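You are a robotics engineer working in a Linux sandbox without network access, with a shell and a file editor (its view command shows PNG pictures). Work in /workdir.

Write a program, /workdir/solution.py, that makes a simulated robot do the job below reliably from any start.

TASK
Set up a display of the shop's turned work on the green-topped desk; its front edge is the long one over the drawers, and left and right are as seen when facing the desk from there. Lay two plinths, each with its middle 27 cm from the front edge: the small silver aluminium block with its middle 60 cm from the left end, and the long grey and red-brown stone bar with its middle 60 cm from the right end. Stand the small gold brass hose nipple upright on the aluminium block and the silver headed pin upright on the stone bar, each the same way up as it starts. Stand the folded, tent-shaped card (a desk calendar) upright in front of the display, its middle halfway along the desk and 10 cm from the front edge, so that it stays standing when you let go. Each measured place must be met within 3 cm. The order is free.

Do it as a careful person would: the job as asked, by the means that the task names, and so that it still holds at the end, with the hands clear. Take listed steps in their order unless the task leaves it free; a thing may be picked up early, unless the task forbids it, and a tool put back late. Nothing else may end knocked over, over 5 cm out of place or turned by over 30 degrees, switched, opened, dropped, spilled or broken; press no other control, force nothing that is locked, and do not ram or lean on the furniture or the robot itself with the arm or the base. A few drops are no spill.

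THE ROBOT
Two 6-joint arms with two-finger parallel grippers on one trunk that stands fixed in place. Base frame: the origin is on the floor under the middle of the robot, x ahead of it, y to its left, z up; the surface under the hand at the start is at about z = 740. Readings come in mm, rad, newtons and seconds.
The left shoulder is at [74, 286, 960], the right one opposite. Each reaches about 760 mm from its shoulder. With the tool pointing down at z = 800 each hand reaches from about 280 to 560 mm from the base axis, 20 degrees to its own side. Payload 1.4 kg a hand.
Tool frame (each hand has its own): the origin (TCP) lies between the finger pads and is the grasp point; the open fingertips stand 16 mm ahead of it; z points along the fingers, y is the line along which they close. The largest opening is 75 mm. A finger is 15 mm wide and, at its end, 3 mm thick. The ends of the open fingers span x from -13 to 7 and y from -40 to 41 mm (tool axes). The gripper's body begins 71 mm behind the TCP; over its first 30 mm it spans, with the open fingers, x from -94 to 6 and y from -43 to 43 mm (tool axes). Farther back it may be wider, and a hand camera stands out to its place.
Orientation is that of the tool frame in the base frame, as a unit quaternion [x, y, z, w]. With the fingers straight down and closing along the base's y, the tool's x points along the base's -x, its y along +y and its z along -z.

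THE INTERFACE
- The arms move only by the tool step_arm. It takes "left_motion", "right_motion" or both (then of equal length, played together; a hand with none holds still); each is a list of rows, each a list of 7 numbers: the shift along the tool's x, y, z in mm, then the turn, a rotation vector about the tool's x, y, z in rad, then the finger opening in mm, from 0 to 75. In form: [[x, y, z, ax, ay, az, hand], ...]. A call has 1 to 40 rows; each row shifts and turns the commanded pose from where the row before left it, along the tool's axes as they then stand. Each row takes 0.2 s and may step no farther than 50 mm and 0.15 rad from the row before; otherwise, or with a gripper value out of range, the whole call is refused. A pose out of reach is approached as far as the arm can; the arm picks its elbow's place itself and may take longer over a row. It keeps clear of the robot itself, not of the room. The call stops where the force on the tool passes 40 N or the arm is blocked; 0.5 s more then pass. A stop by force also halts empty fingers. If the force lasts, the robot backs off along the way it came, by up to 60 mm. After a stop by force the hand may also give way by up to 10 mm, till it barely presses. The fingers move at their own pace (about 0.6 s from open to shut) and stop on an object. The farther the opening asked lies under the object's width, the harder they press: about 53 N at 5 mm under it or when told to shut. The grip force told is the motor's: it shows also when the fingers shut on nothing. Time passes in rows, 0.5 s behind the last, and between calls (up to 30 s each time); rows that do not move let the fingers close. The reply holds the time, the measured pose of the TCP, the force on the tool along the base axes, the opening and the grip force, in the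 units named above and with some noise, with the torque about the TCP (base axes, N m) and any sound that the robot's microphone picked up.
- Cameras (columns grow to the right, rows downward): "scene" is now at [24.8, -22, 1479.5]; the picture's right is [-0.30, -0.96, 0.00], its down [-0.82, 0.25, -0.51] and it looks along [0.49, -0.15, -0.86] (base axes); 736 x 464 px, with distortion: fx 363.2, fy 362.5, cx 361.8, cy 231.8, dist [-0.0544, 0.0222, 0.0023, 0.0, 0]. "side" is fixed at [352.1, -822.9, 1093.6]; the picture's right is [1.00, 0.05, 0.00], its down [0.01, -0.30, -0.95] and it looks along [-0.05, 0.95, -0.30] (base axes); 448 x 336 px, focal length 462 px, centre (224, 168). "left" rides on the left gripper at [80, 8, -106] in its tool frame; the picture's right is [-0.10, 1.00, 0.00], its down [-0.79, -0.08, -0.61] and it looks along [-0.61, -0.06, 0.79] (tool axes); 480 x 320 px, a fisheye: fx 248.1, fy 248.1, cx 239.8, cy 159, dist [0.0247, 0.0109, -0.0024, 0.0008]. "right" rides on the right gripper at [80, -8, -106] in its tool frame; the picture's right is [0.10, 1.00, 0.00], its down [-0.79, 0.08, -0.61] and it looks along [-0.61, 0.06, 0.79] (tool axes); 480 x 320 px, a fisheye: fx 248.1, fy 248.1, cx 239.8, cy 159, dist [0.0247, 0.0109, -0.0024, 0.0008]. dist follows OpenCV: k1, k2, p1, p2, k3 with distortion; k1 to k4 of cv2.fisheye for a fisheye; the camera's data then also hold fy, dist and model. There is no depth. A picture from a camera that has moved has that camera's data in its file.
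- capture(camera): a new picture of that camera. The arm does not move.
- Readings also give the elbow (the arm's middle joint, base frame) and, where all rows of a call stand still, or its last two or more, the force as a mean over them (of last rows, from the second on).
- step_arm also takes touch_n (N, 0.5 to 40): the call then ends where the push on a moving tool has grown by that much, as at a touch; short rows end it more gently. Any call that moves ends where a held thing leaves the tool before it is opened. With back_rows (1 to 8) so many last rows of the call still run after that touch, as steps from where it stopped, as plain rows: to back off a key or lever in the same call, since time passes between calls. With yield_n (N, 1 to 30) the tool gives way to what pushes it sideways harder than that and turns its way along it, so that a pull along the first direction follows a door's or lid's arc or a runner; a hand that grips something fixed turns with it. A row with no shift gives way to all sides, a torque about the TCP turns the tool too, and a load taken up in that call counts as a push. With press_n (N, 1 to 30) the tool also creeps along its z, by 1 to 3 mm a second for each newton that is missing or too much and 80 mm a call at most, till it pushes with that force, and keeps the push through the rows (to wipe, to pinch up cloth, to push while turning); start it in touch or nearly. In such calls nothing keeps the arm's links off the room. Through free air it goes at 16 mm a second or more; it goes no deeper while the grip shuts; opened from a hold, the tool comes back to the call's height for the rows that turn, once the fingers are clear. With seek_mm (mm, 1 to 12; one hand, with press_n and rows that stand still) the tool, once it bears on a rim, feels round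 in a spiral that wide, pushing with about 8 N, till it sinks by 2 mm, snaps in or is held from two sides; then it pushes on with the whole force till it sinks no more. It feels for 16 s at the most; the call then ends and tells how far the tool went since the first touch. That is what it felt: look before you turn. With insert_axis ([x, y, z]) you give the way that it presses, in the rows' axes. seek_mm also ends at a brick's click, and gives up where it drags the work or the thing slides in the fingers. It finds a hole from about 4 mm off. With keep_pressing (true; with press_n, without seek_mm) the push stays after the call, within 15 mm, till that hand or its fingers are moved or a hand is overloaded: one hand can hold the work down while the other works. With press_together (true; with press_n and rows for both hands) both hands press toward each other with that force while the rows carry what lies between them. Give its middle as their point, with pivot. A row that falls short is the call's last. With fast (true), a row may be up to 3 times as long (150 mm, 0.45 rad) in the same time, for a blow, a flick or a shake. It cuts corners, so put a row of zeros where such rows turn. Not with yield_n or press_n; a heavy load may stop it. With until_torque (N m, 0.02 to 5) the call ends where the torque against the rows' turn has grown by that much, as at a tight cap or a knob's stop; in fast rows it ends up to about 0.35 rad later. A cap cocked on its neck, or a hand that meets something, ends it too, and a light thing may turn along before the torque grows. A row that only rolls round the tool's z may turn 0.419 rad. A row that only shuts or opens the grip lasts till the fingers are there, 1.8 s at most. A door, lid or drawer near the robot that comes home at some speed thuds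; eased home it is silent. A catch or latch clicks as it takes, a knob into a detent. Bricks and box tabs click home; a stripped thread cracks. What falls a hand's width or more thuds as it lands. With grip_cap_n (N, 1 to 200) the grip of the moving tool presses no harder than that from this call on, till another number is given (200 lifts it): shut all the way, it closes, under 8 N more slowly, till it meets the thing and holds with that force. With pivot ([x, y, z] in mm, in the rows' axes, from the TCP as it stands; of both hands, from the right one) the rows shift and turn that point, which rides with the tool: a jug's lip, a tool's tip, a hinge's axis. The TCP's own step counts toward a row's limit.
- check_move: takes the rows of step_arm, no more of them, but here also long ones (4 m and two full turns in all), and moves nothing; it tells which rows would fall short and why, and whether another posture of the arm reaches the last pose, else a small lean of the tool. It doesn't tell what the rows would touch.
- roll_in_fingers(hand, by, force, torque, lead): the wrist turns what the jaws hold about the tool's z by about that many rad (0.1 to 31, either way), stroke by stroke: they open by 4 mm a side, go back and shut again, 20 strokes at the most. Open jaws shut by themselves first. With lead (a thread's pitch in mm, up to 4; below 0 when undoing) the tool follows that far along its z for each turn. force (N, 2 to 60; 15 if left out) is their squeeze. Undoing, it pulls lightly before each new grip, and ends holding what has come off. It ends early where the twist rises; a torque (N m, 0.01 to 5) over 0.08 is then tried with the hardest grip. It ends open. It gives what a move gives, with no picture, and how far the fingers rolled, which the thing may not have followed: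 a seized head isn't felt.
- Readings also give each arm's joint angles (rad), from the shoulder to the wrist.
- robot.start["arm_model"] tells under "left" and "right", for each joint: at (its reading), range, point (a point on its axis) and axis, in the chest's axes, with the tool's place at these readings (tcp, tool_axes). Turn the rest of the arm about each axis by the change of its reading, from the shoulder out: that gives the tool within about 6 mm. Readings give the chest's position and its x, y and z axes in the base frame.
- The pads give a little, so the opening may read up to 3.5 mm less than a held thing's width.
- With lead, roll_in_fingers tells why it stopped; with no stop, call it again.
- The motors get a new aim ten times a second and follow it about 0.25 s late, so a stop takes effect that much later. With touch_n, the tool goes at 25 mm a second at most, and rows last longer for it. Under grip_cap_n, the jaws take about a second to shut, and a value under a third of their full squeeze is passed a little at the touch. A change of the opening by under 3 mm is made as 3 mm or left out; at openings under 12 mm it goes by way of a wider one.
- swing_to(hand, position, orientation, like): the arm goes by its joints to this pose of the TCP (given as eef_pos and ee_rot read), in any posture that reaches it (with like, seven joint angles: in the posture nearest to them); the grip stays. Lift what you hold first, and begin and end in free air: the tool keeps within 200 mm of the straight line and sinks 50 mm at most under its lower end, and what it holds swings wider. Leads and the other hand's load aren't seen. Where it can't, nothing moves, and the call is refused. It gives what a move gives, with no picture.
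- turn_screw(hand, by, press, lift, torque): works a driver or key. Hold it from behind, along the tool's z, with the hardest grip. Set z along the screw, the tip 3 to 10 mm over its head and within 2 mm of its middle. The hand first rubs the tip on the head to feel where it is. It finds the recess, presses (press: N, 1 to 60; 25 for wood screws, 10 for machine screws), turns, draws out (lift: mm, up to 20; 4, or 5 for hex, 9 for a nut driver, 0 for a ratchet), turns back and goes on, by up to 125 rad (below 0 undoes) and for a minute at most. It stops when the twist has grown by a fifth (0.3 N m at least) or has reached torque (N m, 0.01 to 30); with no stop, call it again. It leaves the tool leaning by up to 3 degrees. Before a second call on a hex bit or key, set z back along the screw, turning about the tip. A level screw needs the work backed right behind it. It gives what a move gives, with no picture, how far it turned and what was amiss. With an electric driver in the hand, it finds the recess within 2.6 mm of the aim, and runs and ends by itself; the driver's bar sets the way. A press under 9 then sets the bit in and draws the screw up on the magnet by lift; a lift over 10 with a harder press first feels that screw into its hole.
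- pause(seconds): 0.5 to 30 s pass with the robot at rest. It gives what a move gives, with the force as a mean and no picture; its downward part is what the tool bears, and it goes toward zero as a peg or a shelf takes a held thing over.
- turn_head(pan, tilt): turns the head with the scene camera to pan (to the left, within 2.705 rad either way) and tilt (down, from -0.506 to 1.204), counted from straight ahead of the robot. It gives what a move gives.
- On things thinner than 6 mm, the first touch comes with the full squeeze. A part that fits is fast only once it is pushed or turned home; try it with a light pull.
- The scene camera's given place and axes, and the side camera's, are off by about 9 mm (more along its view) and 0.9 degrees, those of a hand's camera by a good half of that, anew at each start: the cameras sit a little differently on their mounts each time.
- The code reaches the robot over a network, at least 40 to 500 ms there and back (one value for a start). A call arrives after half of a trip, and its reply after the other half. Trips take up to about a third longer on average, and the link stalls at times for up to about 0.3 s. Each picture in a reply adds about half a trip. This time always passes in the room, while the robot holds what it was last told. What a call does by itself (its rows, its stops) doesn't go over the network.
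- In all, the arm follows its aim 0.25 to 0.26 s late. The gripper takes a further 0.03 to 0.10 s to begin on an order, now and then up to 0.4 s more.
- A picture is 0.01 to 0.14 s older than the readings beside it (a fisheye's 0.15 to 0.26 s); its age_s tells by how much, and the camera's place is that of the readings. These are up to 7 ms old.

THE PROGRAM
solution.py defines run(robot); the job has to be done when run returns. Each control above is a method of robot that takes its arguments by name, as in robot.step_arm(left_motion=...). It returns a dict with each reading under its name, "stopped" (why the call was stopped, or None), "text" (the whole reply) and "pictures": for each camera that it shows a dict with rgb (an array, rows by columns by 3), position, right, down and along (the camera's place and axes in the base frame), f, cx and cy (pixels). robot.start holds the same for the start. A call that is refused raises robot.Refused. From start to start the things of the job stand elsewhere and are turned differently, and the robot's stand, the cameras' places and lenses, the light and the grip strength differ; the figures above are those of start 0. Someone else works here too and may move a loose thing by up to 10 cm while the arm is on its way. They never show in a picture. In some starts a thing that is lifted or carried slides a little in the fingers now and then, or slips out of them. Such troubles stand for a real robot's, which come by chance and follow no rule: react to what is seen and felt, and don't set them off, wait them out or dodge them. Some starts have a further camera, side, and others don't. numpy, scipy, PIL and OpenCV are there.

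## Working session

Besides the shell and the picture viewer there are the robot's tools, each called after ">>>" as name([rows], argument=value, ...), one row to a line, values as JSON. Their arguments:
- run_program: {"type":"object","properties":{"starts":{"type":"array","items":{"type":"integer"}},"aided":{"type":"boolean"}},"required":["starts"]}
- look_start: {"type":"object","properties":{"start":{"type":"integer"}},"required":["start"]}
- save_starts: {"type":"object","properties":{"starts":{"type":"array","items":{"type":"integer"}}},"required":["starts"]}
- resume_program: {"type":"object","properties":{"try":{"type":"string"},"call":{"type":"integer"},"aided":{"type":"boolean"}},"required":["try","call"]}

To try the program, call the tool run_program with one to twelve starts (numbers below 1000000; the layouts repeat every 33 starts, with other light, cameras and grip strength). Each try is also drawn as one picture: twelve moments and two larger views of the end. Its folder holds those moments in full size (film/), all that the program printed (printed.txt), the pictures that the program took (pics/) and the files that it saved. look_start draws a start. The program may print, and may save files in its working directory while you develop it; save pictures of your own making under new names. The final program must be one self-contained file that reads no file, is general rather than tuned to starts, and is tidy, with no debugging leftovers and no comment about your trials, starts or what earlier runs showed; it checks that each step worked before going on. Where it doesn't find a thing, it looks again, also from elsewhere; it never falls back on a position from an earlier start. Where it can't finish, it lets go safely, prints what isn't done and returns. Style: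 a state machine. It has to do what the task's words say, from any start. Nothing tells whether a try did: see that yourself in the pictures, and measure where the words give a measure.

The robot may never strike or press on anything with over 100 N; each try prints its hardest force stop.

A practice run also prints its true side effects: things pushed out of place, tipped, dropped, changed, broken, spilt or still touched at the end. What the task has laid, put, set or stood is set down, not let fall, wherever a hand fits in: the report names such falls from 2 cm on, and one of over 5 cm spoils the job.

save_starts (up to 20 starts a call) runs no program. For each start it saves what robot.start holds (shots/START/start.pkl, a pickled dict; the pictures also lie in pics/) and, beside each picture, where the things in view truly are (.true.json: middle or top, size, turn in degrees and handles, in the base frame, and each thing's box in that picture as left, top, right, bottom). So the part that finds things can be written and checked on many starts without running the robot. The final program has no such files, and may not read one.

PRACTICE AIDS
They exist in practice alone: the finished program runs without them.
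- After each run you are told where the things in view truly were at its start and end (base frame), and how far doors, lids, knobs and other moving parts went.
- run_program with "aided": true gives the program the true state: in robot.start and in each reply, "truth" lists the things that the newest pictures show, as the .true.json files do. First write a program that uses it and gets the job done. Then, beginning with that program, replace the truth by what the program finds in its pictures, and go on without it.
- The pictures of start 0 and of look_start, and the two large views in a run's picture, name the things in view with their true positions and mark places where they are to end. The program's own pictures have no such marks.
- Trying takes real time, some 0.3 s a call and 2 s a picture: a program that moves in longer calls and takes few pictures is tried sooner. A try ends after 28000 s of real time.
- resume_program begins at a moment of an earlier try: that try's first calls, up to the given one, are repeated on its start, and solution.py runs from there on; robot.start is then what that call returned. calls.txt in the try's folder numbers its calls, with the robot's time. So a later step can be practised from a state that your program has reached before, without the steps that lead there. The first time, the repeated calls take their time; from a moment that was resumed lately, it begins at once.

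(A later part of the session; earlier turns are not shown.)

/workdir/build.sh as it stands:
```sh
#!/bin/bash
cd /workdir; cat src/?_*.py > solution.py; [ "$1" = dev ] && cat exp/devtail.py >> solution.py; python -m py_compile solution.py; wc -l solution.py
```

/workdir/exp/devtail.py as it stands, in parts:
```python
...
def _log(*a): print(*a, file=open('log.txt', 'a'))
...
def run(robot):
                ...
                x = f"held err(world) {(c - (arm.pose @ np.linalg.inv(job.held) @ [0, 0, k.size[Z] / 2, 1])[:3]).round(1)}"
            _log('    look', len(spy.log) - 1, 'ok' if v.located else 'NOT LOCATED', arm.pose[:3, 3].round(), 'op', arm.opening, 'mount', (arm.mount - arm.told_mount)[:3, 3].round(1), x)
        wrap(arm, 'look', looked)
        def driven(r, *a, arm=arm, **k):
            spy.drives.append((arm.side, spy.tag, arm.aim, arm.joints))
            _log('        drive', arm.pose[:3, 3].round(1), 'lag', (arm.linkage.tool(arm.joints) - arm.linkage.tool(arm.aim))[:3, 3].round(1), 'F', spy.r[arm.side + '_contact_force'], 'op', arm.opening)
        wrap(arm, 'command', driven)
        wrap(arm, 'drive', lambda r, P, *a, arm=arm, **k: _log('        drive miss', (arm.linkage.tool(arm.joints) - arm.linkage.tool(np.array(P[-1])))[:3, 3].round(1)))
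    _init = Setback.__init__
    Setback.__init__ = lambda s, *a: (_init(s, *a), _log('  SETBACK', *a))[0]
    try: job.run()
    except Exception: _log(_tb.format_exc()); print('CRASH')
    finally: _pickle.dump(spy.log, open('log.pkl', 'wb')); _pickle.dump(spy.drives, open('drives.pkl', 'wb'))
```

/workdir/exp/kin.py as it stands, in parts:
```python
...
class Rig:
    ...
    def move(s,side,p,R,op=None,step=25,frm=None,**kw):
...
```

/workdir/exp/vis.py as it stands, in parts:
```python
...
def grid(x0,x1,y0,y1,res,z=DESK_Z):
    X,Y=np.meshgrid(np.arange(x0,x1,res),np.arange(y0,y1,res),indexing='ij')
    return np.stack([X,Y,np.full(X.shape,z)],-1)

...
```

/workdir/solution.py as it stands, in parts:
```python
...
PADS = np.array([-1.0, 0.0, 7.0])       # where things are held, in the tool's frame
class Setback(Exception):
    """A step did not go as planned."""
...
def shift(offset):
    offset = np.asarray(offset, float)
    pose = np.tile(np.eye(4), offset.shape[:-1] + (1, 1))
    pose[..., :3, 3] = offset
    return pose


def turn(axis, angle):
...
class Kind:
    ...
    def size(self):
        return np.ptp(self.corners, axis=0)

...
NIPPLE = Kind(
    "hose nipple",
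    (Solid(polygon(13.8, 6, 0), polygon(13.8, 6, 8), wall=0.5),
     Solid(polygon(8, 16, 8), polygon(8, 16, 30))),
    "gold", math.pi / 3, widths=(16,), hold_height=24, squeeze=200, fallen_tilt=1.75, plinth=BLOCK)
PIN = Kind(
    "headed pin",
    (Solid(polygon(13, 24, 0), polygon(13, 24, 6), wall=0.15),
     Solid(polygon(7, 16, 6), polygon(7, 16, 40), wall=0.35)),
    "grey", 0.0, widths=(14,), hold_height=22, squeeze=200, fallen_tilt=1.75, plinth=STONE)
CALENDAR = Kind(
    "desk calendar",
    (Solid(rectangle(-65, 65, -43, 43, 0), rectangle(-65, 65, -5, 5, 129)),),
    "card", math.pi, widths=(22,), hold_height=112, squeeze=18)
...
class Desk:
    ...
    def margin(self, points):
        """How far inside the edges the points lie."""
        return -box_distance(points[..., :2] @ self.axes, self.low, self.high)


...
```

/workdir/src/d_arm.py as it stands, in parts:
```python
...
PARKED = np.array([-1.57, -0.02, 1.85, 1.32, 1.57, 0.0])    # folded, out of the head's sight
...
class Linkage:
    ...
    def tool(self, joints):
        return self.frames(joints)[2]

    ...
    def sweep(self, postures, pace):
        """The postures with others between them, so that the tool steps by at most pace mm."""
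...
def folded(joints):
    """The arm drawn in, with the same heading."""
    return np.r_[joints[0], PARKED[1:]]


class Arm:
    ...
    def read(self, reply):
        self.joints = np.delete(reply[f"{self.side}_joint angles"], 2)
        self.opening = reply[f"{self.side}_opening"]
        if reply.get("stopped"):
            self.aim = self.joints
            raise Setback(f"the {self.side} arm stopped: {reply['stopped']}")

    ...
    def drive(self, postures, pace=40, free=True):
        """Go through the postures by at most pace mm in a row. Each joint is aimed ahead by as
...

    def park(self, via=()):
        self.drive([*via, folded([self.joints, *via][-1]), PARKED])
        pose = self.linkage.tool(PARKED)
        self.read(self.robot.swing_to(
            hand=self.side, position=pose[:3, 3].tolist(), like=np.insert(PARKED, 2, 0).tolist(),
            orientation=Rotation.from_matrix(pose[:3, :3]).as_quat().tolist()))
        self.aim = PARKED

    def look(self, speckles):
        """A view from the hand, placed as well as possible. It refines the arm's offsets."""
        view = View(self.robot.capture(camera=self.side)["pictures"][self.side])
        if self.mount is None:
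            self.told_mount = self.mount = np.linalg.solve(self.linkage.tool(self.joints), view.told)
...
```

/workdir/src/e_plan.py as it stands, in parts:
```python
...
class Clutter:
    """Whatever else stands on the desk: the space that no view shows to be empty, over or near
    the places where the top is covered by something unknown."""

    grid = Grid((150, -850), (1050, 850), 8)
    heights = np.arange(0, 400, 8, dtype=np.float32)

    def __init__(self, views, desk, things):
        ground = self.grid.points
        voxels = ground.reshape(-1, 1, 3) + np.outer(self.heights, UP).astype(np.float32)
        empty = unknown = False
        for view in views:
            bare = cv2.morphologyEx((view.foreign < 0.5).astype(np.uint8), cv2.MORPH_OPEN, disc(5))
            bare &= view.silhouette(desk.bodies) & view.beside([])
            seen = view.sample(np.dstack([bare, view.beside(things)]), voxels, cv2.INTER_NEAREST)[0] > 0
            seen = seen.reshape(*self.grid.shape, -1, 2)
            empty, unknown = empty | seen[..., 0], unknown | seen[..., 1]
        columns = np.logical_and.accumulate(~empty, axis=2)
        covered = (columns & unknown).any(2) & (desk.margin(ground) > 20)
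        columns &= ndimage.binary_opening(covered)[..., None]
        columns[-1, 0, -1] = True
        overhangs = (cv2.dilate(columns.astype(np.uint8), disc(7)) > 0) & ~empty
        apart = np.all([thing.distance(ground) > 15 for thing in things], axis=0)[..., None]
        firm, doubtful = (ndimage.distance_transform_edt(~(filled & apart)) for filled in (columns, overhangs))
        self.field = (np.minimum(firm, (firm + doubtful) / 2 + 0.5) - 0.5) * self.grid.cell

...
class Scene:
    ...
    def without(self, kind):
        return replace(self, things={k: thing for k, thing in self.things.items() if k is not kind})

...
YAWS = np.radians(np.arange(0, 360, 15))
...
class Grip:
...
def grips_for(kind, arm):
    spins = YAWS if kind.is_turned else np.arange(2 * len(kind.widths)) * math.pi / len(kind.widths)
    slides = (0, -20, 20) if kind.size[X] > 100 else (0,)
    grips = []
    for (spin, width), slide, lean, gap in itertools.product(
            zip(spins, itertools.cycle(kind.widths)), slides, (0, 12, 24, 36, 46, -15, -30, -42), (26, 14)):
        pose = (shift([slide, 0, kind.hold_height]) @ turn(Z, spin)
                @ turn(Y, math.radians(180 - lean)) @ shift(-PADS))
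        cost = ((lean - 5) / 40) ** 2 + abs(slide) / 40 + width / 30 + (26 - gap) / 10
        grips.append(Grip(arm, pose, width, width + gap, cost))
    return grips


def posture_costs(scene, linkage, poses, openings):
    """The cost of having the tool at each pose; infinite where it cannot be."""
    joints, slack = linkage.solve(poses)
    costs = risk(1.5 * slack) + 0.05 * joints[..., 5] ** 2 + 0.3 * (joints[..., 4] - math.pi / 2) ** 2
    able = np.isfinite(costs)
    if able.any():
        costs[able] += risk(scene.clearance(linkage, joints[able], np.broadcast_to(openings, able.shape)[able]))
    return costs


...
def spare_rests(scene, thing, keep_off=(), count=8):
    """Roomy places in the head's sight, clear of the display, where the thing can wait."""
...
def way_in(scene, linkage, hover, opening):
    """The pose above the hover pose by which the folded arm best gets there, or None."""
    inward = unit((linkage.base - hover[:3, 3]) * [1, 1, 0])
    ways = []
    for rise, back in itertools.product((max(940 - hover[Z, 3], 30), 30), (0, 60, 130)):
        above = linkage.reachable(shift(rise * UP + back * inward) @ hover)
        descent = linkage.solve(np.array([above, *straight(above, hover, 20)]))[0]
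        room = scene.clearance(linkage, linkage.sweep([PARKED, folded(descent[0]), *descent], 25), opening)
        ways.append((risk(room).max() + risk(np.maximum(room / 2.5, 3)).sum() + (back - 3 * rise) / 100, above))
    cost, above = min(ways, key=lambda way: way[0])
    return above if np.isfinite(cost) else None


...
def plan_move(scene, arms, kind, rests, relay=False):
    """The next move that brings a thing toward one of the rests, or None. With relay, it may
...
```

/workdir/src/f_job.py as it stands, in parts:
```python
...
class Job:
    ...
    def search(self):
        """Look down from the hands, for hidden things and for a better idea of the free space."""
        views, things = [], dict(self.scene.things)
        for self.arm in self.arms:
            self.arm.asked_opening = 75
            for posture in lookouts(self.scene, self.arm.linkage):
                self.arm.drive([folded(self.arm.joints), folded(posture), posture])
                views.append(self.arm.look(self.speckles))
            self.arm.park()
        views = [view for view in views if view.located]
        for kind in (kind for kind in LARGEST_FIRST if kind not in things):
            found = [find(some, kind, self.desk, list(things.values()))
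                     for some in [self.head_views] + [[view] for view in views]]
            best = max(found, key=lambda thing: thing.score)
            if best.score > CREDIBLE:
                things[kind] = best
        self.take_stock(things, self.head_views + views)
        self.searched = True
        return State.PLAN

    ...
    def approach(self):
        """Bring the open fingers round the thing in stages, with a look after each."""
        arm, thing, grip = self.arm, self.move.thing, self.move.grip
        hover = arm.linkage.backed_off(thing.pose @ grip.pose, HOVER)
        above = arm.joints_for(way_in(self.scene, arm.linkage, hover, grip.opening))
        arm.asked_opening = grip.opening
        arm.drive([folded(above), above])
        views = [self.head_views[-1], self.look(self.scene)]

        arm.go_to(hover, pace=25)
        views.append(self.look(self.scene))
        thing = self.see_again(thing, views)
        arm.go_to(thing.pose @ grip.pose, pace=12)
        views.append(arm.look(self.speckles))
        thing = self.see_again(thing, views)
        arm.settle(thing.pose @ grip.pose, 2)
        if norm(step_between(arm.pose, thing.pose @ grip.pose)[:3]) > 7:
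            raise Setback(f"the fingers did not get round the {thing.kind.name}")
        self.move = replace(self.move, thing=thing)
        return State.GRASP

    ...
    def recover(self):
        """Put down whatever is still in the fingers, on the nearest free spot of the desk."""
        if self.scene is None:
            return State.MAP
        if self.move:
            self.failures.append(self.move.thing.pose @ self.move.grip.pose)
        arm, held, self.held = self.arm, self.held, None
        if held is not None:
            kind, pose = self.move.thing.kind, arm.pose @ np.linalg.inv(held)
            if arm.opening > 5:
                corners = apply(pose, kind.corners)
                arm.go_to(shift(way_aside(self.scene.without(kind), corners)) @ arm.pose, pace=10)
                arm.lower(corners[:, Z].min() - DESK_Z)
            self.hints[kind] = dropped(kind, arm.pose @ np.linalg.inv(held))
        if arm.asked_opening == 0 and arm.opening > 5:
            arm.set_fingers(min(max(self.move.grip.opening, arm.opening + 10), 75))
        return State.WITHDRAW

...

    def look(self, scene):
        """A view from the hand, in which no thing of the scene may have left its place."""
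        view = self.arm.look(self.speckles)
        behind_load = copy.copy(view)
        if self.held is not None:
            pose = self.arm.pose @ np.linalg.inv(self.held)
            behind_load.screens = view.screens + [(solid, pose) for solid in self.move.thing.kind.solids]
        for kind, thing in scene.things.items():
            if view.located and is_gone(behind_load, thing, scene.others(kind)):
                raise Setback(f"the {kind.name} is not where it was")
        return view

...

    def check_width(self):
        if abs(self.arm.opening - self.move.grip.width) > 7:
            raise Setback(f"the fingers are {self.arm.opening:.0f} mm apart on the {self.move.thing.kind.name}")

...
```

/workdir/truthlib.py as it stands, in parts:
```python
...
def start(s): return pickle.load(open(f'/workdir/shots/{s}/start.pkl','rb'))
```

View /workdir/tmp/a.png

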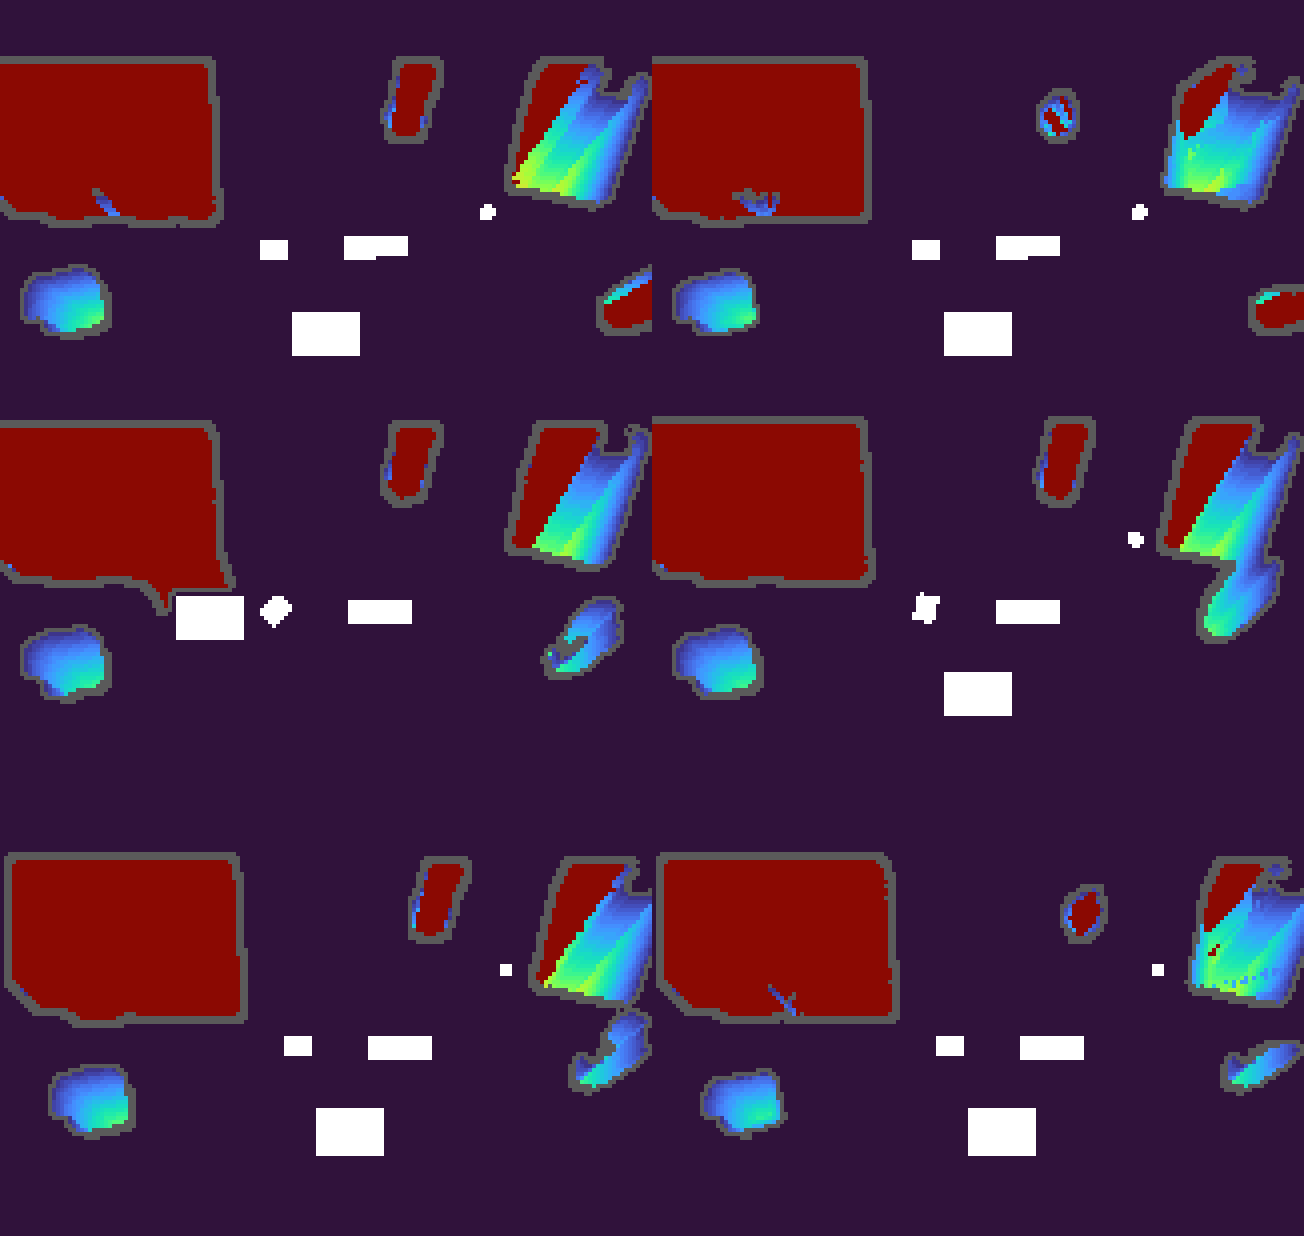

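View /workdir/runs/010_start8/film.png

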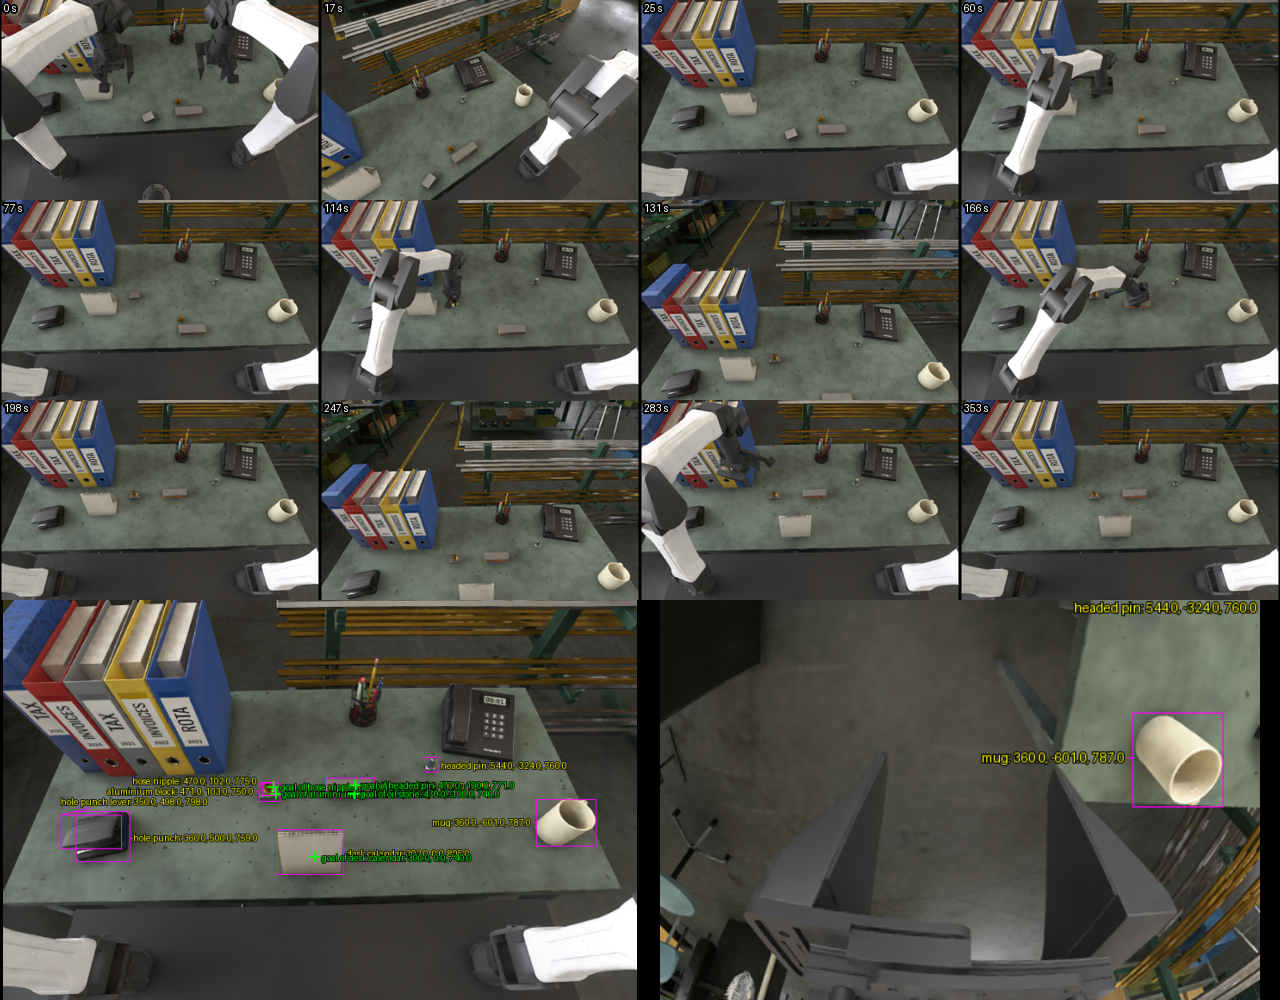

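```bash
cd /workdir; python - <<'E'
p='src/e_plan.py'; s=open(p).read()
s=s.replace('''        covered = (columns & unknown).any(2) & (desk.margin(ground) > 20)
        columns &= ndimage.binary_opening(covered)[..., None]
''','''        covered = ndimage.binary_opening((columns & unknown).any(2) & (desk.margin(ground) > 20))
        labels, count = ndimage.label(covered)
        radii = ndimage.maximum(ndimage.distance_transform_edt(covered), labels, np.arange(count + 1))
        columns &= self.heights < 6 * self.grid.cell * radii[labels, None]
''')
s=s.replace('''the places where the top is covered by something unknown."""''','''the places where the top is covered by something unknown, up to three times their width."""''')
s=s.replace("linkage.sweep([PARKED, folded(descent[0]), *descent], 25)","linkage.sweep([folded(descent[0]), *descent], 25)")
a=s.index("    slides = (0, -20, 20)"); b=s.index("def posture_costs")
s=s[:a]+'''    slides = (0, -20, 20) if kind.size[X] > 100 else (0,)
    cants = (0, -9, 9) if kind is CALENDAR else (0,)
    leans = (0, 12, 24, 36, 46, -15, -30, -42)
    grips = []
    for (spin, width), slide, cant, lean, gap in itertools.product(
            zip(spins, itertools.cycle(kind.widths)), slides, cants, leans, (26, 14)):
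        pose = (shift([slide, 0, kind.hold_height]) @ turn(Z, spin) @ turn(X, math.radians(cant))
                @ turn(Y, math.radians(180 - lean)) @ shift(-PADS))
        cost = ((lean - 5) / 40) ** 2 + abs(slide) / 40 + abs(cant) / 9 + width / 30 + (26 - gap) / 10
        grips.append(Grip(arm, pose, width, width + gap, cost))
    return grips


'''+s[b:]
open(p,'w').write(s)

p='src/d_arm.py'; s=open(p).read()
a=s.index("    def park("); b=s.index("    def look(")
s=s[:a]+'''    def park(self, via=()):
        self.drive([*via, folded([self.joints, *via][-1]), PARKED])

    def unpark(self, opening):
        """Rows count from the commanded pose, which a stop may have shifted: set it afresh."""
        pose = self.linkage.tool(PARKED)
        self.read(self.robot.swing_to(
            hand=self.side, position=pose[:3, 3].tolist(), like=np.insert(PARKED, 2, 0).tolist(),
            orientation=Rotation.from_matrix(pose[:3, :3]).as_quat().tolist()))
        self.aim, self.asked_opening = PARKED, opening

'''+s[b:]
open(p,'w').write(s)

p='src/f_job.py'; s=open(p).read()
s=s.replace("self.arm.asked_opening = 75","self.arm.unpark(75)").replace("        arm.asked_opening = grip.opening\n","        arm.unpark(grip.opening)\n")
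s=s.replace('''            if arm.opening > 5:
                corners''','''            if self.is_gripping():
                corners''')
s=s.replace('''    def check_width(self):
        if abs(self.arm.opening - self.move.grip.width) > 7:
''','''    def is_gripping(self):
        return abs(self.arm.opening - self.move.grip.width) < 7.5

    def check_width(self):
        if not self.is_gripping():
''')
open(p,'w').write(s)

p='exp/devtail.py'; s=open(p).read()
s=s.replace("    _init = Setback.__init__","""    if globals().get('_LAY'):
        todo = [(NIPPLE, 0), (NIPPLE, 1), (PIN, 0), (PIN, 1)]; real = job.best_move
        rng = np.random.default_rng(int(abs(robot.start['left_eef_pos'][1]) * 10))
        def fake(due):
            while todo:
                k, st = todo.pop(0); t = job.scene.things[k]
                for _ in range(4):
                    yaws = YAWS if st == 0 else [rng.uniform(0, 6.28)]
                    rests = [(replace(t, fallen=True, yaw=y), 0) for y in yaws] + [(replace(r, fallen=True, yaw=y), 2) for r in spare_rests(job.scene.without(k), replace(t, fallen=False), count=4)[::12] for y in yaws]
                    m = plan_move(job.scene, job.arms, k, rests)
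                    if m: _log('  MOVE (staged)'); job.moves -= 1; return m
            return real(due)
        job.best_move = fake
    _init = Setback.__init__""")
open(p,'w').write(s)
E
cd tmp; python s5.py; cd ..; ./build.sh dev; echo "_LAY = True" >> solution.py
```

```text
010_start8 2 right lean0 head42 op40 -> [ 477. -100.] cost1.3 | right lean0 head42 op40 -> [ 477. -100.] cost1.3
010_start8 14 right lean0 head42 op40 -> [ 477. -100.] cost1.3 | right lean0 head42 op40 -> [ 477. -100.] cost1.3
010_start15 2 left lean-15 head-88 op48 -> [405.  -0.] cost5.0 | left lean-15 head-88 op48 -> [405.  -0.] cost5.0
010_start31 2 right lean46 head-26 op28 -> [ 571. -100.] cost7.2 | right lean46 head-26 op28 -> [ 571. -100.] cost7.2
008_start16 2 right lean46 head-53 op40 -> [ 521. -149.] cost4.4 | right lean46 head-53 op40 -> [ 521. -149.] cost4.4
008_start16 14 right lean36 head-8 op40 -> [ 521. -149.] cost2.0 | right lean36 head-8 op40 -> [ 521. -149.] cost2.0
handset {'centre': [677.0, -416.0, 806.0], 'size': [46.0, 179.0, 38.0], 'yaw': -103.0}
1678 solution.py
```

```bash
cd /workdir && cat build.sh && wc -l src/*.py && cat src/a_base.py src/b_view.py
```

```text
#!/bin/bash
cd /workdir; cat src/?_*.py > solution.py; [ "$1" = dev ] && cat exp/devtail.py >> solution.py; python -m py_compile solution.py; wc -l solution.py
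  261 src/a_base.py
  310 src/b_view.py
  197 src/c_find.py
  226 src/d_arm.py
  324 src/e_plan.py
  274 src/f_job.py
 1592 total
"""Set up a display of turned work on the green-topped desk.

The head camera maps the desk's speckled top, measures its edges and finds the things on it.
The hand cameras are located on that map, which tells where the fingers truly are. A state
machine moves one thing at a time and looks at the whole desk again after every move, until
each thing is seen in its place. Lengths are in mm, angles in rad, poses are 4 x 4 matrices.
"""

import copy
import itertools
import math
from dataclasses import dataclass, replace
from enum import Enum, auto
from functools import cached_property

import cv2
import numpy as np
from scipy import ndimage
from scipy.optimize import least_squares
from scipy.spatial import ConvexHull
from scipy.spatial.transform import Rotation

DESK_Z = 740.0
X, Y, Z = 0, 1, 2
UP = np.array([0.0, 0.0, 1.0])
LEVEL = np.eye(3)[:2]
PADS = np.array([-1.0, 0.0, 7.0])       # where things are held, in the tool's frame


class Setback(Exception):
    """A step did not go as planned."""


# ---------------------------------------------------------------- geometry

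def shift(offset):
    offset = np.asarray(offset, float)
    pose = np.tile(np.eye(4), offset.shape[:-1] + (1, 1))
    pose[..., :3, 3] = offset
    return pose


def turn(axis, angle):
    angle = np.asarray(angle, float)
    pose = np.tile(np.eye(4), angle.shape + (1, 1))
    a, b = (axis + 1) % 3, (axis + 2) % 3
    pose[..., a, a] = pose[..., b, b] = np.cos(angle)
    pose[..., b, a] = np.sin(angle)
    pose[..., a, b] = -np.sin(angle)
    return pose


def motion(step):
    """The pose given by a shift and a rotation vector."""
    pose = shift(step[:3])
    pose[:3, :3] = Rotation.from_rotvec(step[3:]).as_matrix()
    return pose


def step_between(start, end):
    """The shift and rotation vector, in the axes of start, that lead to end."""
    pose = np.linalg.solve(start, end)
    return np.r_[pose[:3, 3], Rotation.from_matrix(pose[:3, :3]).as_rotvec()]


def straight(start, end, pace, turn_pace=0.1):
    """Evenly spaced poses after start, up to and including end."""
    step = step_between(start, end)
    count = int(max(norm(step[:3]) / pace, norm(step[3:]) / turn_pace)) + 1
    return [start @ motion(step * (i + 1) / count) for i in range(count)]


def apply(pose, points):
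    return points @ np.swapaxes(pose[..., :3, :3], -1, -2) + pose[..., None, :3, 3]


def norm(vectors):
    return np.linalg.norm(vectors, axis=-1)


def unit(vectors):
    return vectors / (norm(vectors)[..., None] + 1e-12)


def blur(image, sigma):
    return cv2.GaussianBlur(np.asarray(image, np.float32), (0, 0), sigma)


def disc(diameter):
    return cv2.getStructuringElement(cv2.MORPH_ELLIPSE, (int(diameter) | 1,) * 2)


def box_distance(points, low, high):
    beyond = np.maximum(low - points, points - high)
    return norm(np.maximum(beyond, 0)) + np.minimum(beyond.max(-1), 0)


def rectangle(x0, x1, y0, y1, z):
    return np.array([[x0, y0, z], [x1, y0, z], [x1, y1, z], [x0, y1, z]], float)


def polygon(radius, corners, z):
    angles = np.arange(corners) * math.tau / corners
    return np.c_[radius * np.sin(angles), radius * np.cos(angles), np.full(corners, z)]


class Grid:
    """Square cells on the desk's plane, with rows along x and columns along y."""

    def __init__(self, low, high, cell):
        self.low, self.cell = np.array(low, float), cell
        x, y = np.meshgrid(*(np.arange(a, b, cell) for a, b in zip(low, high)), indexing="ij")
        self.points = np.stack([x, y, np.full(x.shape, DESK_Z)], -1).astype(np.float32)
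        self.shape = x.shape


class Solid:
    """A convex body spanned by rings of corners. Shiny upright walls mirror the desk, so they
    show only the share `wall` of their own colour."""

    def __init__(self, *rings, wall=1.0, spacing=3.0):
        self.wall = wall
        self.corners = np.concatenate(rings)
        self.planes = np.unique(ConvexHull(self.corners).equations.round(5), axis=0)
        edges = [pair for ring in rings for pair in zip(ring, np.roll(ring, 1, 0))]
        edges += [pair for lower, upper in zip(rings, rings[1:]) for pair in zip(lower, upper)]
        spacing = max(spacing, np.ptp(self.corners, axis=0).max() / 16)
        points, directions = [], []
        for a, b in edges:
            count = max(1, round(norm(b - a) / spacing))
            points += [a + (b - a) * (i + 0.5) / count for i in range(count)]
            directions += [unit(b - a)] * count
        self.edge_points, self.edge_directions = np.array(points), np.array(directions)

    def cast(self, pose, eye, rays):
        """How far each ray goes to meet the body (inf if it misses), and the normal there."""
        normals = self.planes[:, :3] @ pose[:3, :3].T
        slope = rays @ normals.T + 1e-12
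        depth = -(normals @ (eye - pose[:3, 3]) + self.planes[:, 3]) / slope
        entries = np.where(slope < 0, depth, -np.inf)
        entry, leave = entries.max(1), np.where(slope > 0, depth, np.inf).min(1)
        return np.where((0 < entry) & (entry < leave), entry, np.inf), normals[entries.argmax(1)]


# ---------------------------------------------------------------- the things of the job

@dataclass(frozen=True, eq=False)
class Kind:
    """A thing of the job. Its frame has the origin in the middle of its foot and z up."""
    name: str
    solids: tuple
    colour: str
    symmetry: float             # turn about z after which it looks the same
    widths: tuple               # between the fingers, when they close along its y and its x
    hold_height: float          # of the finger pads over its foot
    squeeze: float              # N
    fallen_tilt: float = 0.0    # turn about y when it lies on its side; 0 if it cannot topple
    plinth: "Kind" = None

    @cached_property
    def corners(self):
        return np.concatenate([solid.corners for solid in self.solids])

    @cached_property
    def size(self):
        return np.ptp(self.corners, axis=0)

    @property
    def search_reach(self):
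        return max(18.0, self.size.max() / 4)

    @property
    def is_turned(self):
        return self.plinth is not None


BLOCK = Kind(
    "aluminium block",
    (Solid(rectangle(-24, 24, -19, 19, 0), rectangle(-24, 24, -19, 19, 20), wall=0.4),),
    "grey", math.pi, widths=(38, 48), hold_height=14, squeeze=200)
STONE = Kind(
    "stone bar",
    (Solid(rectangle(-60, 60, -20, 20, 0), rectangle(-60, 60, -20, 20, 28)),),
    "grey", math.pi, widths=(40,), hold_height=16, squeeze=200)
NIPPLE = Kind(
    "hose nipple",
    (Solid(polygon(13.8, 6, 0), polygon(13.8, 6, 8), wall=0.5),
     Solid(polygon(8, 16, 8), polygon(8, 16, 30))),
    "gold", math.pi / 3, widths=(16,), hold_height=24, squeeze=200, fallen_tilt=1.75, plinth=BLOCK)
PIN = Kind(
    "headed pin",
    (Solid(polygon(13, 24, 0), polygon(13, 24, 6), wall=0.15),
     Solid(polygon(7, 16, 6), polygon(7, 16, 40), wall=0.35)),
    "grey", 0.0, widths=(14,), hold_height=22, squeeze=200, fallen_tilt=1.75, plinth=STONE)
CALENDAR = Kind(
    "desk calendar",
    (Solid(rectangle(-65, 65, -43, 43, 0), rectangle(-65, 65, -5, 5, 129)),),
    "card", math.pi, widths=(22,), hold_height=112, squeeze=18)
KINDS = (BLOCK, STONE, NIPPLE, PIN, CALENDAR)


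@dataclass(frozen=True)
class Thing:
    """A kind at rest with its middle over (x, y), on a surface at the height floor. The score
    tells how well the pictures bear that out."""
    kind: Kind
    x: float
    y: float
    yaw: float = 0.0
    fallen: bool = False
    floor: float = DESK_Z
    score: float = 0.0

    @property
    def xy(self):
        return np.array([self.x, self.y])

    @property
    def top(self):
        return self.corners[:, Z].max()

    @property
    def corners(self):
        return apply(self.pose, self.kind.corners)

    @property
    def bodies(self):
        return [(solid, self.pose) for solid in self.kind.solids]

    @cached_property
    def pose(self):
        rest = turn(Y, self.kind.fallen_tilt * self.fallen) @ shift(-UP * self.kind.size[Z] / 2)
        sunk = apply(rest, self.kind.corners)[:, Z].min()
        return shift([self.x, self.y, self.floor - sunk]) @ turn(Z, self.yaw) @ rest

    def rests_on(self, other, margin=0):
        """Whether it is up on the other thing, with its middle that far inside the edges."""
        inside = np.array([[self.x, self.y, (other.floor + other.top) / 2]])
        return self.floor > other.floor and other.distance(inside)[0] < -margin

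    def distance(self, points):
        """A lower bound on how far the points are from the thing."""
        local = apply(np.linalg.inv(self.pose), points)
        return np.min([
            np.maximum((local @ solid.planes[:, :3].T + solid.planes[:, 3]).max(-1),
                       box_distance(local, solid.corners.min(0), solid.corners.max(0)))
            for solid in self.kind.solids], axis=0)


def dropped(kind, pose):
    """The thing as it would come to rest on the desk from that pose."""
    middle = pose[:3, 3] + pose[:3, Z] * kind.size[Z] / 2
    fallen = kind.is_turned and pose[Z, Z] < 0.75
    along = pose[:3, Z if fallen else X]
    return Thing(kind, middle[X], middle[Y], math.atan2(along[Y], along[X]), bool(fallen))


def bodies_of(things):
    return [body for thing in things for body in thing.bodies]


# ---------------------------------------------------------------- pictures

DESK_GREEN = 0.095      # log ratio by which the top is greener than a neutral grey
AHEAD = Grid((250, -600), (800, 600), 6)


class View:
    """A picture with its lens and pose. Its colours are measured against the desk's top: grey
    is 0 there and 1 on anything neutral, warm is 0 there and grows toward red."""

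    def __init__(self, picture):
        self.told = shift(picture["position"])
        axes = np.column_stack([picture["right"], picture["down"], picture["along"]])
        self.told[:3, :3] = Rotation.from_matrix(axes).as_matrix()
        self.pose, self.located = self.told, True
        self.focal = np.array([picture["f"], picture.get("fy", picture["f"])], np.float32)
        self.centre = np.array([picture["cx"], picture["cy"]], np.float32)
        self.dist = [float(k) for k in picture.get("dist", np.zeros(5))]
        self.fisheye = picture.get("model") == "fisheye"
        self.fringe = 5 if self.fisheye else 2      # pixels over which an edge is smeared
        self.screens = []                           # bodies of the robot that stand in the picture

        red, green, blue = np.moveaxis(np.log(np.asarray(picture["rgb"], np.float32) + 8), 2, 0)
        self.shade = (red + green + blue) / 3
        hue = np.dstack([green - (red + blue) / 2, red - blue])
        hue -= self.desk_hue(blur(hue, 1.5))
        self.grey, self.warm = -hue[..., 0] / DESK_GREEN, hue[..., 1].copy()

    def desk_hue(self, hue):
        """The commonest greenish hue ahead of the robot. What is pale or seen at a slant may be
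        glare and counts little; so does the lower part of a hand's picture, where the fingers are."""
        samples, inside = self.sample(hue, AHEAD.points)
        greenness = np.clip(samples[..., 0] / DESK_GREEN, 0, 1.3)
        weights = inside * (unit(self.eye - AHEAD.points)[..., Z] * greenness) ** 4
        if self.fisheye:
            weights[self.project(AHEAD.points)[..., 1] > 0.8 * self.centre[1]] *= 0.05
        bins = np.arange(0.04, 0.17, 0.005), np.arange(-0.35, 0.5, 0.01)
        counts = blur(np.histogram2d(*samples.reshape(-1, 2).T, bins, weights=weights.ravel())[0], 1.5)
        i, j = np.unravel_index(counts.argmax(), counts.shape)
        near = (np.abs(samples - (bins[0][i], bins[1][j])) < (0.025, 0.05)).all(-1)
        return np.average(samples, axis=(0, 1), weights=weights * near + 1e-12)

    @property
    def eye(self):
        return self.pose[:3, 3]

    @cached_property
    def foreign(self):
        """How unlike the desk's top each pixel is: about 0 on it, 1 or more on other things."""
        sigma = 1.5 if self.fisheye else 1.0
        return np.hypot(blur(self.grey, sigma), blur(self.warm, sigma) / 0.22)

    def cue(self, colour):
        """About 1 where the picture has that colour and 0 on the desk."""
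        if colour == "gold":
            return np.clip(self.warm / 0.8, 0, 1) * np.clip(1 - blur(self.grey, 0.7), 0, 1)
        return np.clip(self.grey / (0.75 if colour == "card" else 1), -0.5, 1.2)

    def project(self, points):
        pose = self.pose.astype(np.float32)
        x, y, z = np.moveaxis((np.asarray(points, np.float32) - pose[:3, 3]) @ pose[:3, :3], -1, 0)
        k = self.dist
        if self.fisheye:
            radius = np.hypot(x, y) + 1e-6
            angle = np.minimum(np.arctan2(radius, z), 1.6)
            s = angle * angle
            gain = angle * (1 + s * (k[0] + s * (k[1] + s * (k[2] + s * k[3])))) / radius
            u, v = x * gain, y * gain
        else:
            x, y = (np.clip(a / np.maximum(z, 1e-3), -4, 4) for a in (x, y))
            s = x * x + y * y
            gain = 1 + s * (k[0] + s * (k[1] + s * k[4]))
            u = x * gain + 2 * k[2] * x * y + k[3] * (s + 2 * x * x)
            v = y * gain + 2 * k[3] * x * y + k[2] * (s + 2 * y * y)
        return np.stack([u, v], -1) * self.focal + self.centre

    def contains(self, pixels, margin=1):
        rows, columns = self.shade.shape
        u, v = pixels[..., 0], pixels[..., 1]
        return (margin < u) & (u < columns - 1 - margin) & (margin < v) & (v < rows - 1 - margin)

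    def sample(self, image, points, mode=cv2.INTER_LINEAR):
        """The image at a 2-D array of points in space, and which of them it shows."""
        pixels = self.project(points)
        return cv2.remap(image, pixels, None, mode), self.contains(pixels)

    def rays_to(self, points):
        """Unit rays in the camera's own axes."""
        return unit((points - self.eye) @ self.pose[:3, :3])

    def sharp_at(self, points, limit=6.0):
        """Where a pixel covers less than limit mm of the desk."""
        return norm(points - self.eye) ** 2 < limit * self.focal[0] * (self.eye[Z] - DESK_Z)

    def silhouette(self, bodies, grow=0):
        mask = np.zeros(self.shade.shape, np.uint8)
        for solid, pose in bodies:
            pixels = self.project(apply(pose, np.r_[solid.corners, solid.edge_points]))
            if self.contains(pixels).any():
                cv2.fillConvexPoly(mask, cv2.convexHull(pixels.round().astype(np.int32)), 1)
        return cv2.dilate(mask, np.ones((2 * grow + 1,) * 2, np.uint8)) > 0

    def beside(self, things):
        """The pixels that are well clear of these things and of the robot."""
        return ~self.silhouette(bodies_of(things) + self.screens, self.fringe)


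def from_above(views, image_of, points, unseen=0.0):
    """The mean over the views of an image of theirs, laid out on the points."""
    total = count = 0
    for view in views:
        values, inside = view.sample(image_of(view), points)
        if view.screens:
            screened = view.silhouette(view.screens, 4).astype(np.float32)
            inside &= (view.sample(screened, points)[0] == 0) & view.sharp_at(points)
        total, count = total + values * inside, count + inside
    return np.where(count > 0, total / np.maximum(count, 1), unseen).astype(np.float32)


# ---------------------------------------------------------------- the desk

def on_desk(pose, rays):
    """Where rays of a camera at that pose meet the desk's plane."""
    rays = rays @ pose[:3, :3].T
    return pose[:3, 3] + rays * ((DESK_Z - pose[Z, 3]) / rays[:, Z:])


def peak_offset(before, peak, after):
    return (before - after) / (2 * (before + after - 2 * peak) - 1e-9)


class SpeckleMap:
    """The pattern of the desk's top seen from above. Making the head's views agree on it gives
    the error of that camera's mount; matching a hand's view to it gives that camera's pose."""

    grid = Grid((150, -850), (1050, 850), 1.5)

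    def __init__(self, head_views):
        self.mount = np.eye(4)
        for search in (20, 4):
            self.fit_mount(head_views, search)
        layers = [self.pattern(view, self.grid.points) for view in head_views]
        cover = sum(valid for _, valid in layers)
        self.image = sum(image for image, _ in layers) / np.maximum(cover, 1)
        self.valid = np.minimum(cover, 1)

    @staticmethod
    def pattern(view, points):
        shade, inside = view.sample(blur(view.shade, 0.8) if view.fisheye else view.shade,
                                    points, cv2.INTER_CUBIC)
        bare = inside & (view.sample(view.foreign, points)[0] < 0.55) & view.sharp_at(points)
        bare = cv2.morphologyEx(bare.astype(np.uint8), cv2.MORPH_CLOSE, np.ones((5, 5)))
        valid = cv2.erode(bare, np.ones((7, 7))).astype(np.float32)
        fine, coarse = (blur(shade * valid, sigma) / (blur(valid, sigma) + 1e-6)
                        for sigma in (1.2 if view.fisheye else 0.8, 6))
        return (fine - coarse) * valid, valid

    def match(self, points, first, second, search, stride, half=18):
        """Places in the first pattern, and where each is found again in the second."""
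        size = 2 * half + 1
        usable = ((cv2.blur(first[1], (size, size)) > 0.65)
                  & (cv2.blur(second[1], (size, size)) > 0.4))
        padded = np.pad(second[0], search)
        here, there = [], []
        for i, j in np.argwhere(usable[half:-half:stride, half:-half:stride]) * stride:
            window = padded[i:i + size + 2 * search, j:j + size + 2 * search]
            fit = cv2.matchTemplate(window, first[0][i:i + size, j:j + size], cv2.TM_CCORR_NORMED)
            a, b = np.unravel_index(fit.argmax(), fit.shape)
            if fit[a, b] > 0.4 and 0 < min(a, b) and max(a, b) < 2 * search:
                moved = (a - search + peak_offset(*fit[a - 1:a + 2, b]),
                         b - search + peak_offset(*fit[a, b - 1:b + 2]), 0)
                here.append(points[i + half, j + half])
                there.append(here[-1] + np.array(moved) * self.grid.cell)
        return np.reshape(here, (-1, 3)), np.reshape(there, (-1, 3))

    def fit_mount(self, views, search):
        layers = [(view, self.pattern(view, self.grid.points)) for view in views]
        pairs = []
        for (a, first), (b, second) in itertools.combinations(layers, 2):
            here, there = self.match(self.grid.points, first, second, search, 30)
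            pairs.append((a.told, a.rays_to(here), b.told, b.rays_to(there)))
        spread = np.array([7.0] * 3 + [0.01] * 3)

        def misfit(error):
            mount = motion(error * spread)
            gaps = [on_desk(a @ mount, p) - on_desk(b @ mount, q) for a, p, b, q in pairs]
            return np.r_[error, np.concatenate(gaps)[:, :2].ravel()]

        guess = step_between(np.eye(4), self.mount) / spread
        self.mount = motion(least_squares(misfit, guess, loss="cauchy", f_scale=search / 4).x * spread)
        for view in views:
            view.pose = view.told @ self.mount

    def locate(self, view):
        """Correct the pose of a hand's view; tell whether that succeeded."""
        guess = view.pose
        coarse = self.grid.points[::10, ::10]
        shown = np.argwhere(view.contains(view.project(coarse)) & view.sharp_at(coarse))
        if len(shown) < 30:
            return False
        area = tuple(slice(10 * a, 10 * b + 10) for a, b in zip(shown.min(0), shown.max(0)))
        points, known = self.grid.points[area], (self.image[area], self.valid[area])
        stride = int(np.clip(math.sqrt(len(shown)) / 2.5, 6, 18))
        for search, tolerance in ((36, 6.0), (8, 2.0), (3, 1.0)):
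            here, there = self.match(points, self.pattern(view, points), known, search, stride)
            if search > 10 and len(here) > 2:
                keep = self.agreeing(view.rays_to(here), view.rays_to(there))
                here, there = here[keep], there[keep]
            if len(here) < 8:
                view.pose = guess
                return False
            errors = self.fit_pose(view, view.rays_to(here), there, guess, tolerance)
        change = step_between(guess, view.pose)
        if (errors < 2).sum() < max(25, len(errors) / 2) or norm(change[:3]) > 45:
            view.pose = guess
            return False
        return True

    @staticmethod
    def agreeing(rays, wanted):
        """The largest set of matches that a single turn of the camera explains."""
        random = np.random.default_rng(0)
        sets = []
        for _ in range(120):
            pair = random.choice(len(rays), 2, replace=False)
            rotation = Rotation.align_vectors(wanted[pair], rays[pair], weights=(np.inf, 1))[0]
            sets.append(norm(rotation.apply(rays) - wanted) < 0.03)
        return max(sets, key=np.sum)

    @staticmethod
    def fit_pose(view, rays, places, guess, tolerance):
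        """Move the view so that the rays meet the places; give the errors left, in pixels."""
        start, spread = view.pose, np.array([10.0] * 3 + [0.05] * 3)

        def misfit(step):
            view.pose = start @ motion(step * spread)
            gaps = (view.rays_to(places) - rays) * view.focal[0]
            return np.r_[(view.eye - guess[:3, 3]) / 10, gaps.ravel()]

        best = least_squares(misfit, np.zeros(6), loss="cauchy", f_scale=tolerance).x
        return norm(misfit(best)[3:].reshape(-1, 3))


class Desk:
    """The desk's top as a rectangle. Its axes point from the front edge, which faces the robot,
    to the back, and from the right end to the left one."""

    grid = Grid((120, -1000), (1200, 1000), 4)

    def __init__(self, views):
        foreign = from_above(views, lambda view: view.foreign, self.grid.points, unseen=1)
        green = cv2.morphologyEx((foreign < 0.42).astype(np.uint8), cv2.MORPH_OPEN, np.ones((9, 9)))
        labels, count = ndimage.label(green)
        if count == 0:
            raise Setback("no green top is in view")
        largest = 1 + np.bincount(labels.ravel())[1:].argmax()
        outline = cv2.boxPoints(cv2.minAreaRect(self.grid.points[labels == largest][:, :2].copy()))
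        side = outline[1] - outline[0]
        self.yaw = (math.atan2(side[Y], side[X]) + math.pi / 4) % (math.pi / 2) - math.pi / 4
        corners = outline @ self.axes
        self.low, self.high = corners.min(0), corners.max(0)
        if not 1200 < self.length < 1900:
            raise Setback("the ends of the green top are not in view")
        self.fit_edges(views)

    @property
    def axes(self):
        return turn(Z, self.yaw)[:2, :2]

    @property
    def length(self):
        return self.high[Y] - self.low[Y]

    @cached_property
    def bodies(self):
        extent = np.c_[self.low + 8, self.high - 15].ravel()
        return [(Solid(rectangle(*extent, DESK_Z - 1), rectangle(*extent, DESK_Z)), turn(Z, self.yaw))]

    def edge(self, views, axis, guess, outward, span):
        """Where the top ends along one axis, near guess, within that span of the other axis."""
        across = guess + outward * np.arange(-30.0, 30.0)
        local = np.stack(np.meshgrid(across, np.arange(*span, 3.0)), -1)
        xy = (local if axis == X else local[..., ::-1]) @ self.axes.T
        points = np.dstack([xy, np.full(xy.shape[:2], DESK_Z)])
        light = from_above(views, lambda view: np.exp(view.shade), points)
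        green = 1 - np.minimum(from_above(views, lambda view: view.foreign, points, unseen=1), 1)
        weights = np.maximum(green[:, :15].mean(1) - 0.5, 0) + 1e-6
        light, green = (np.average(a, axis=0, weights=weights) for a in (light, green))
        change = np.abs(np.gradient(light)) / (light[:15].mean() + 1) - 0.25 * np.gradient(green)
        return across[change.argmax()]

    def fit_edges(self, views):
        marks = np.linspace(self.low[Y] + 80, self.high[Y] - 80, 9)
        middles = (marks[1:] + marks[:-1]) / 2
        fronts = np.array([self.edge(views, X, self.low[X], -1, s) for s in zip(marks, marks[1:])])
        slope = np.median((fronts[4:] - fronts[:4]) / (middles[4:] - middles[:4]))
        self.yaw -= slope
        self.low[X] = np.median(fronts - slope * middles)
        span = self.low[X] + 30, self.low[X] + 330
        self.low[Y] = self.edge(views, Y, self.low[Y], -1, span)
        self.high[Y] = self.edge(views, Y, self.high[Y], 1, span)

    def place(self, from_front, from_right):
        return self.axes @ (self.low + (from_front, from_right))

    def margin(self, points):
        """How far inside the edges the points lie."""
        return -box_distance(points[..., :2] @ self.axes, self.low, self.high)
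```

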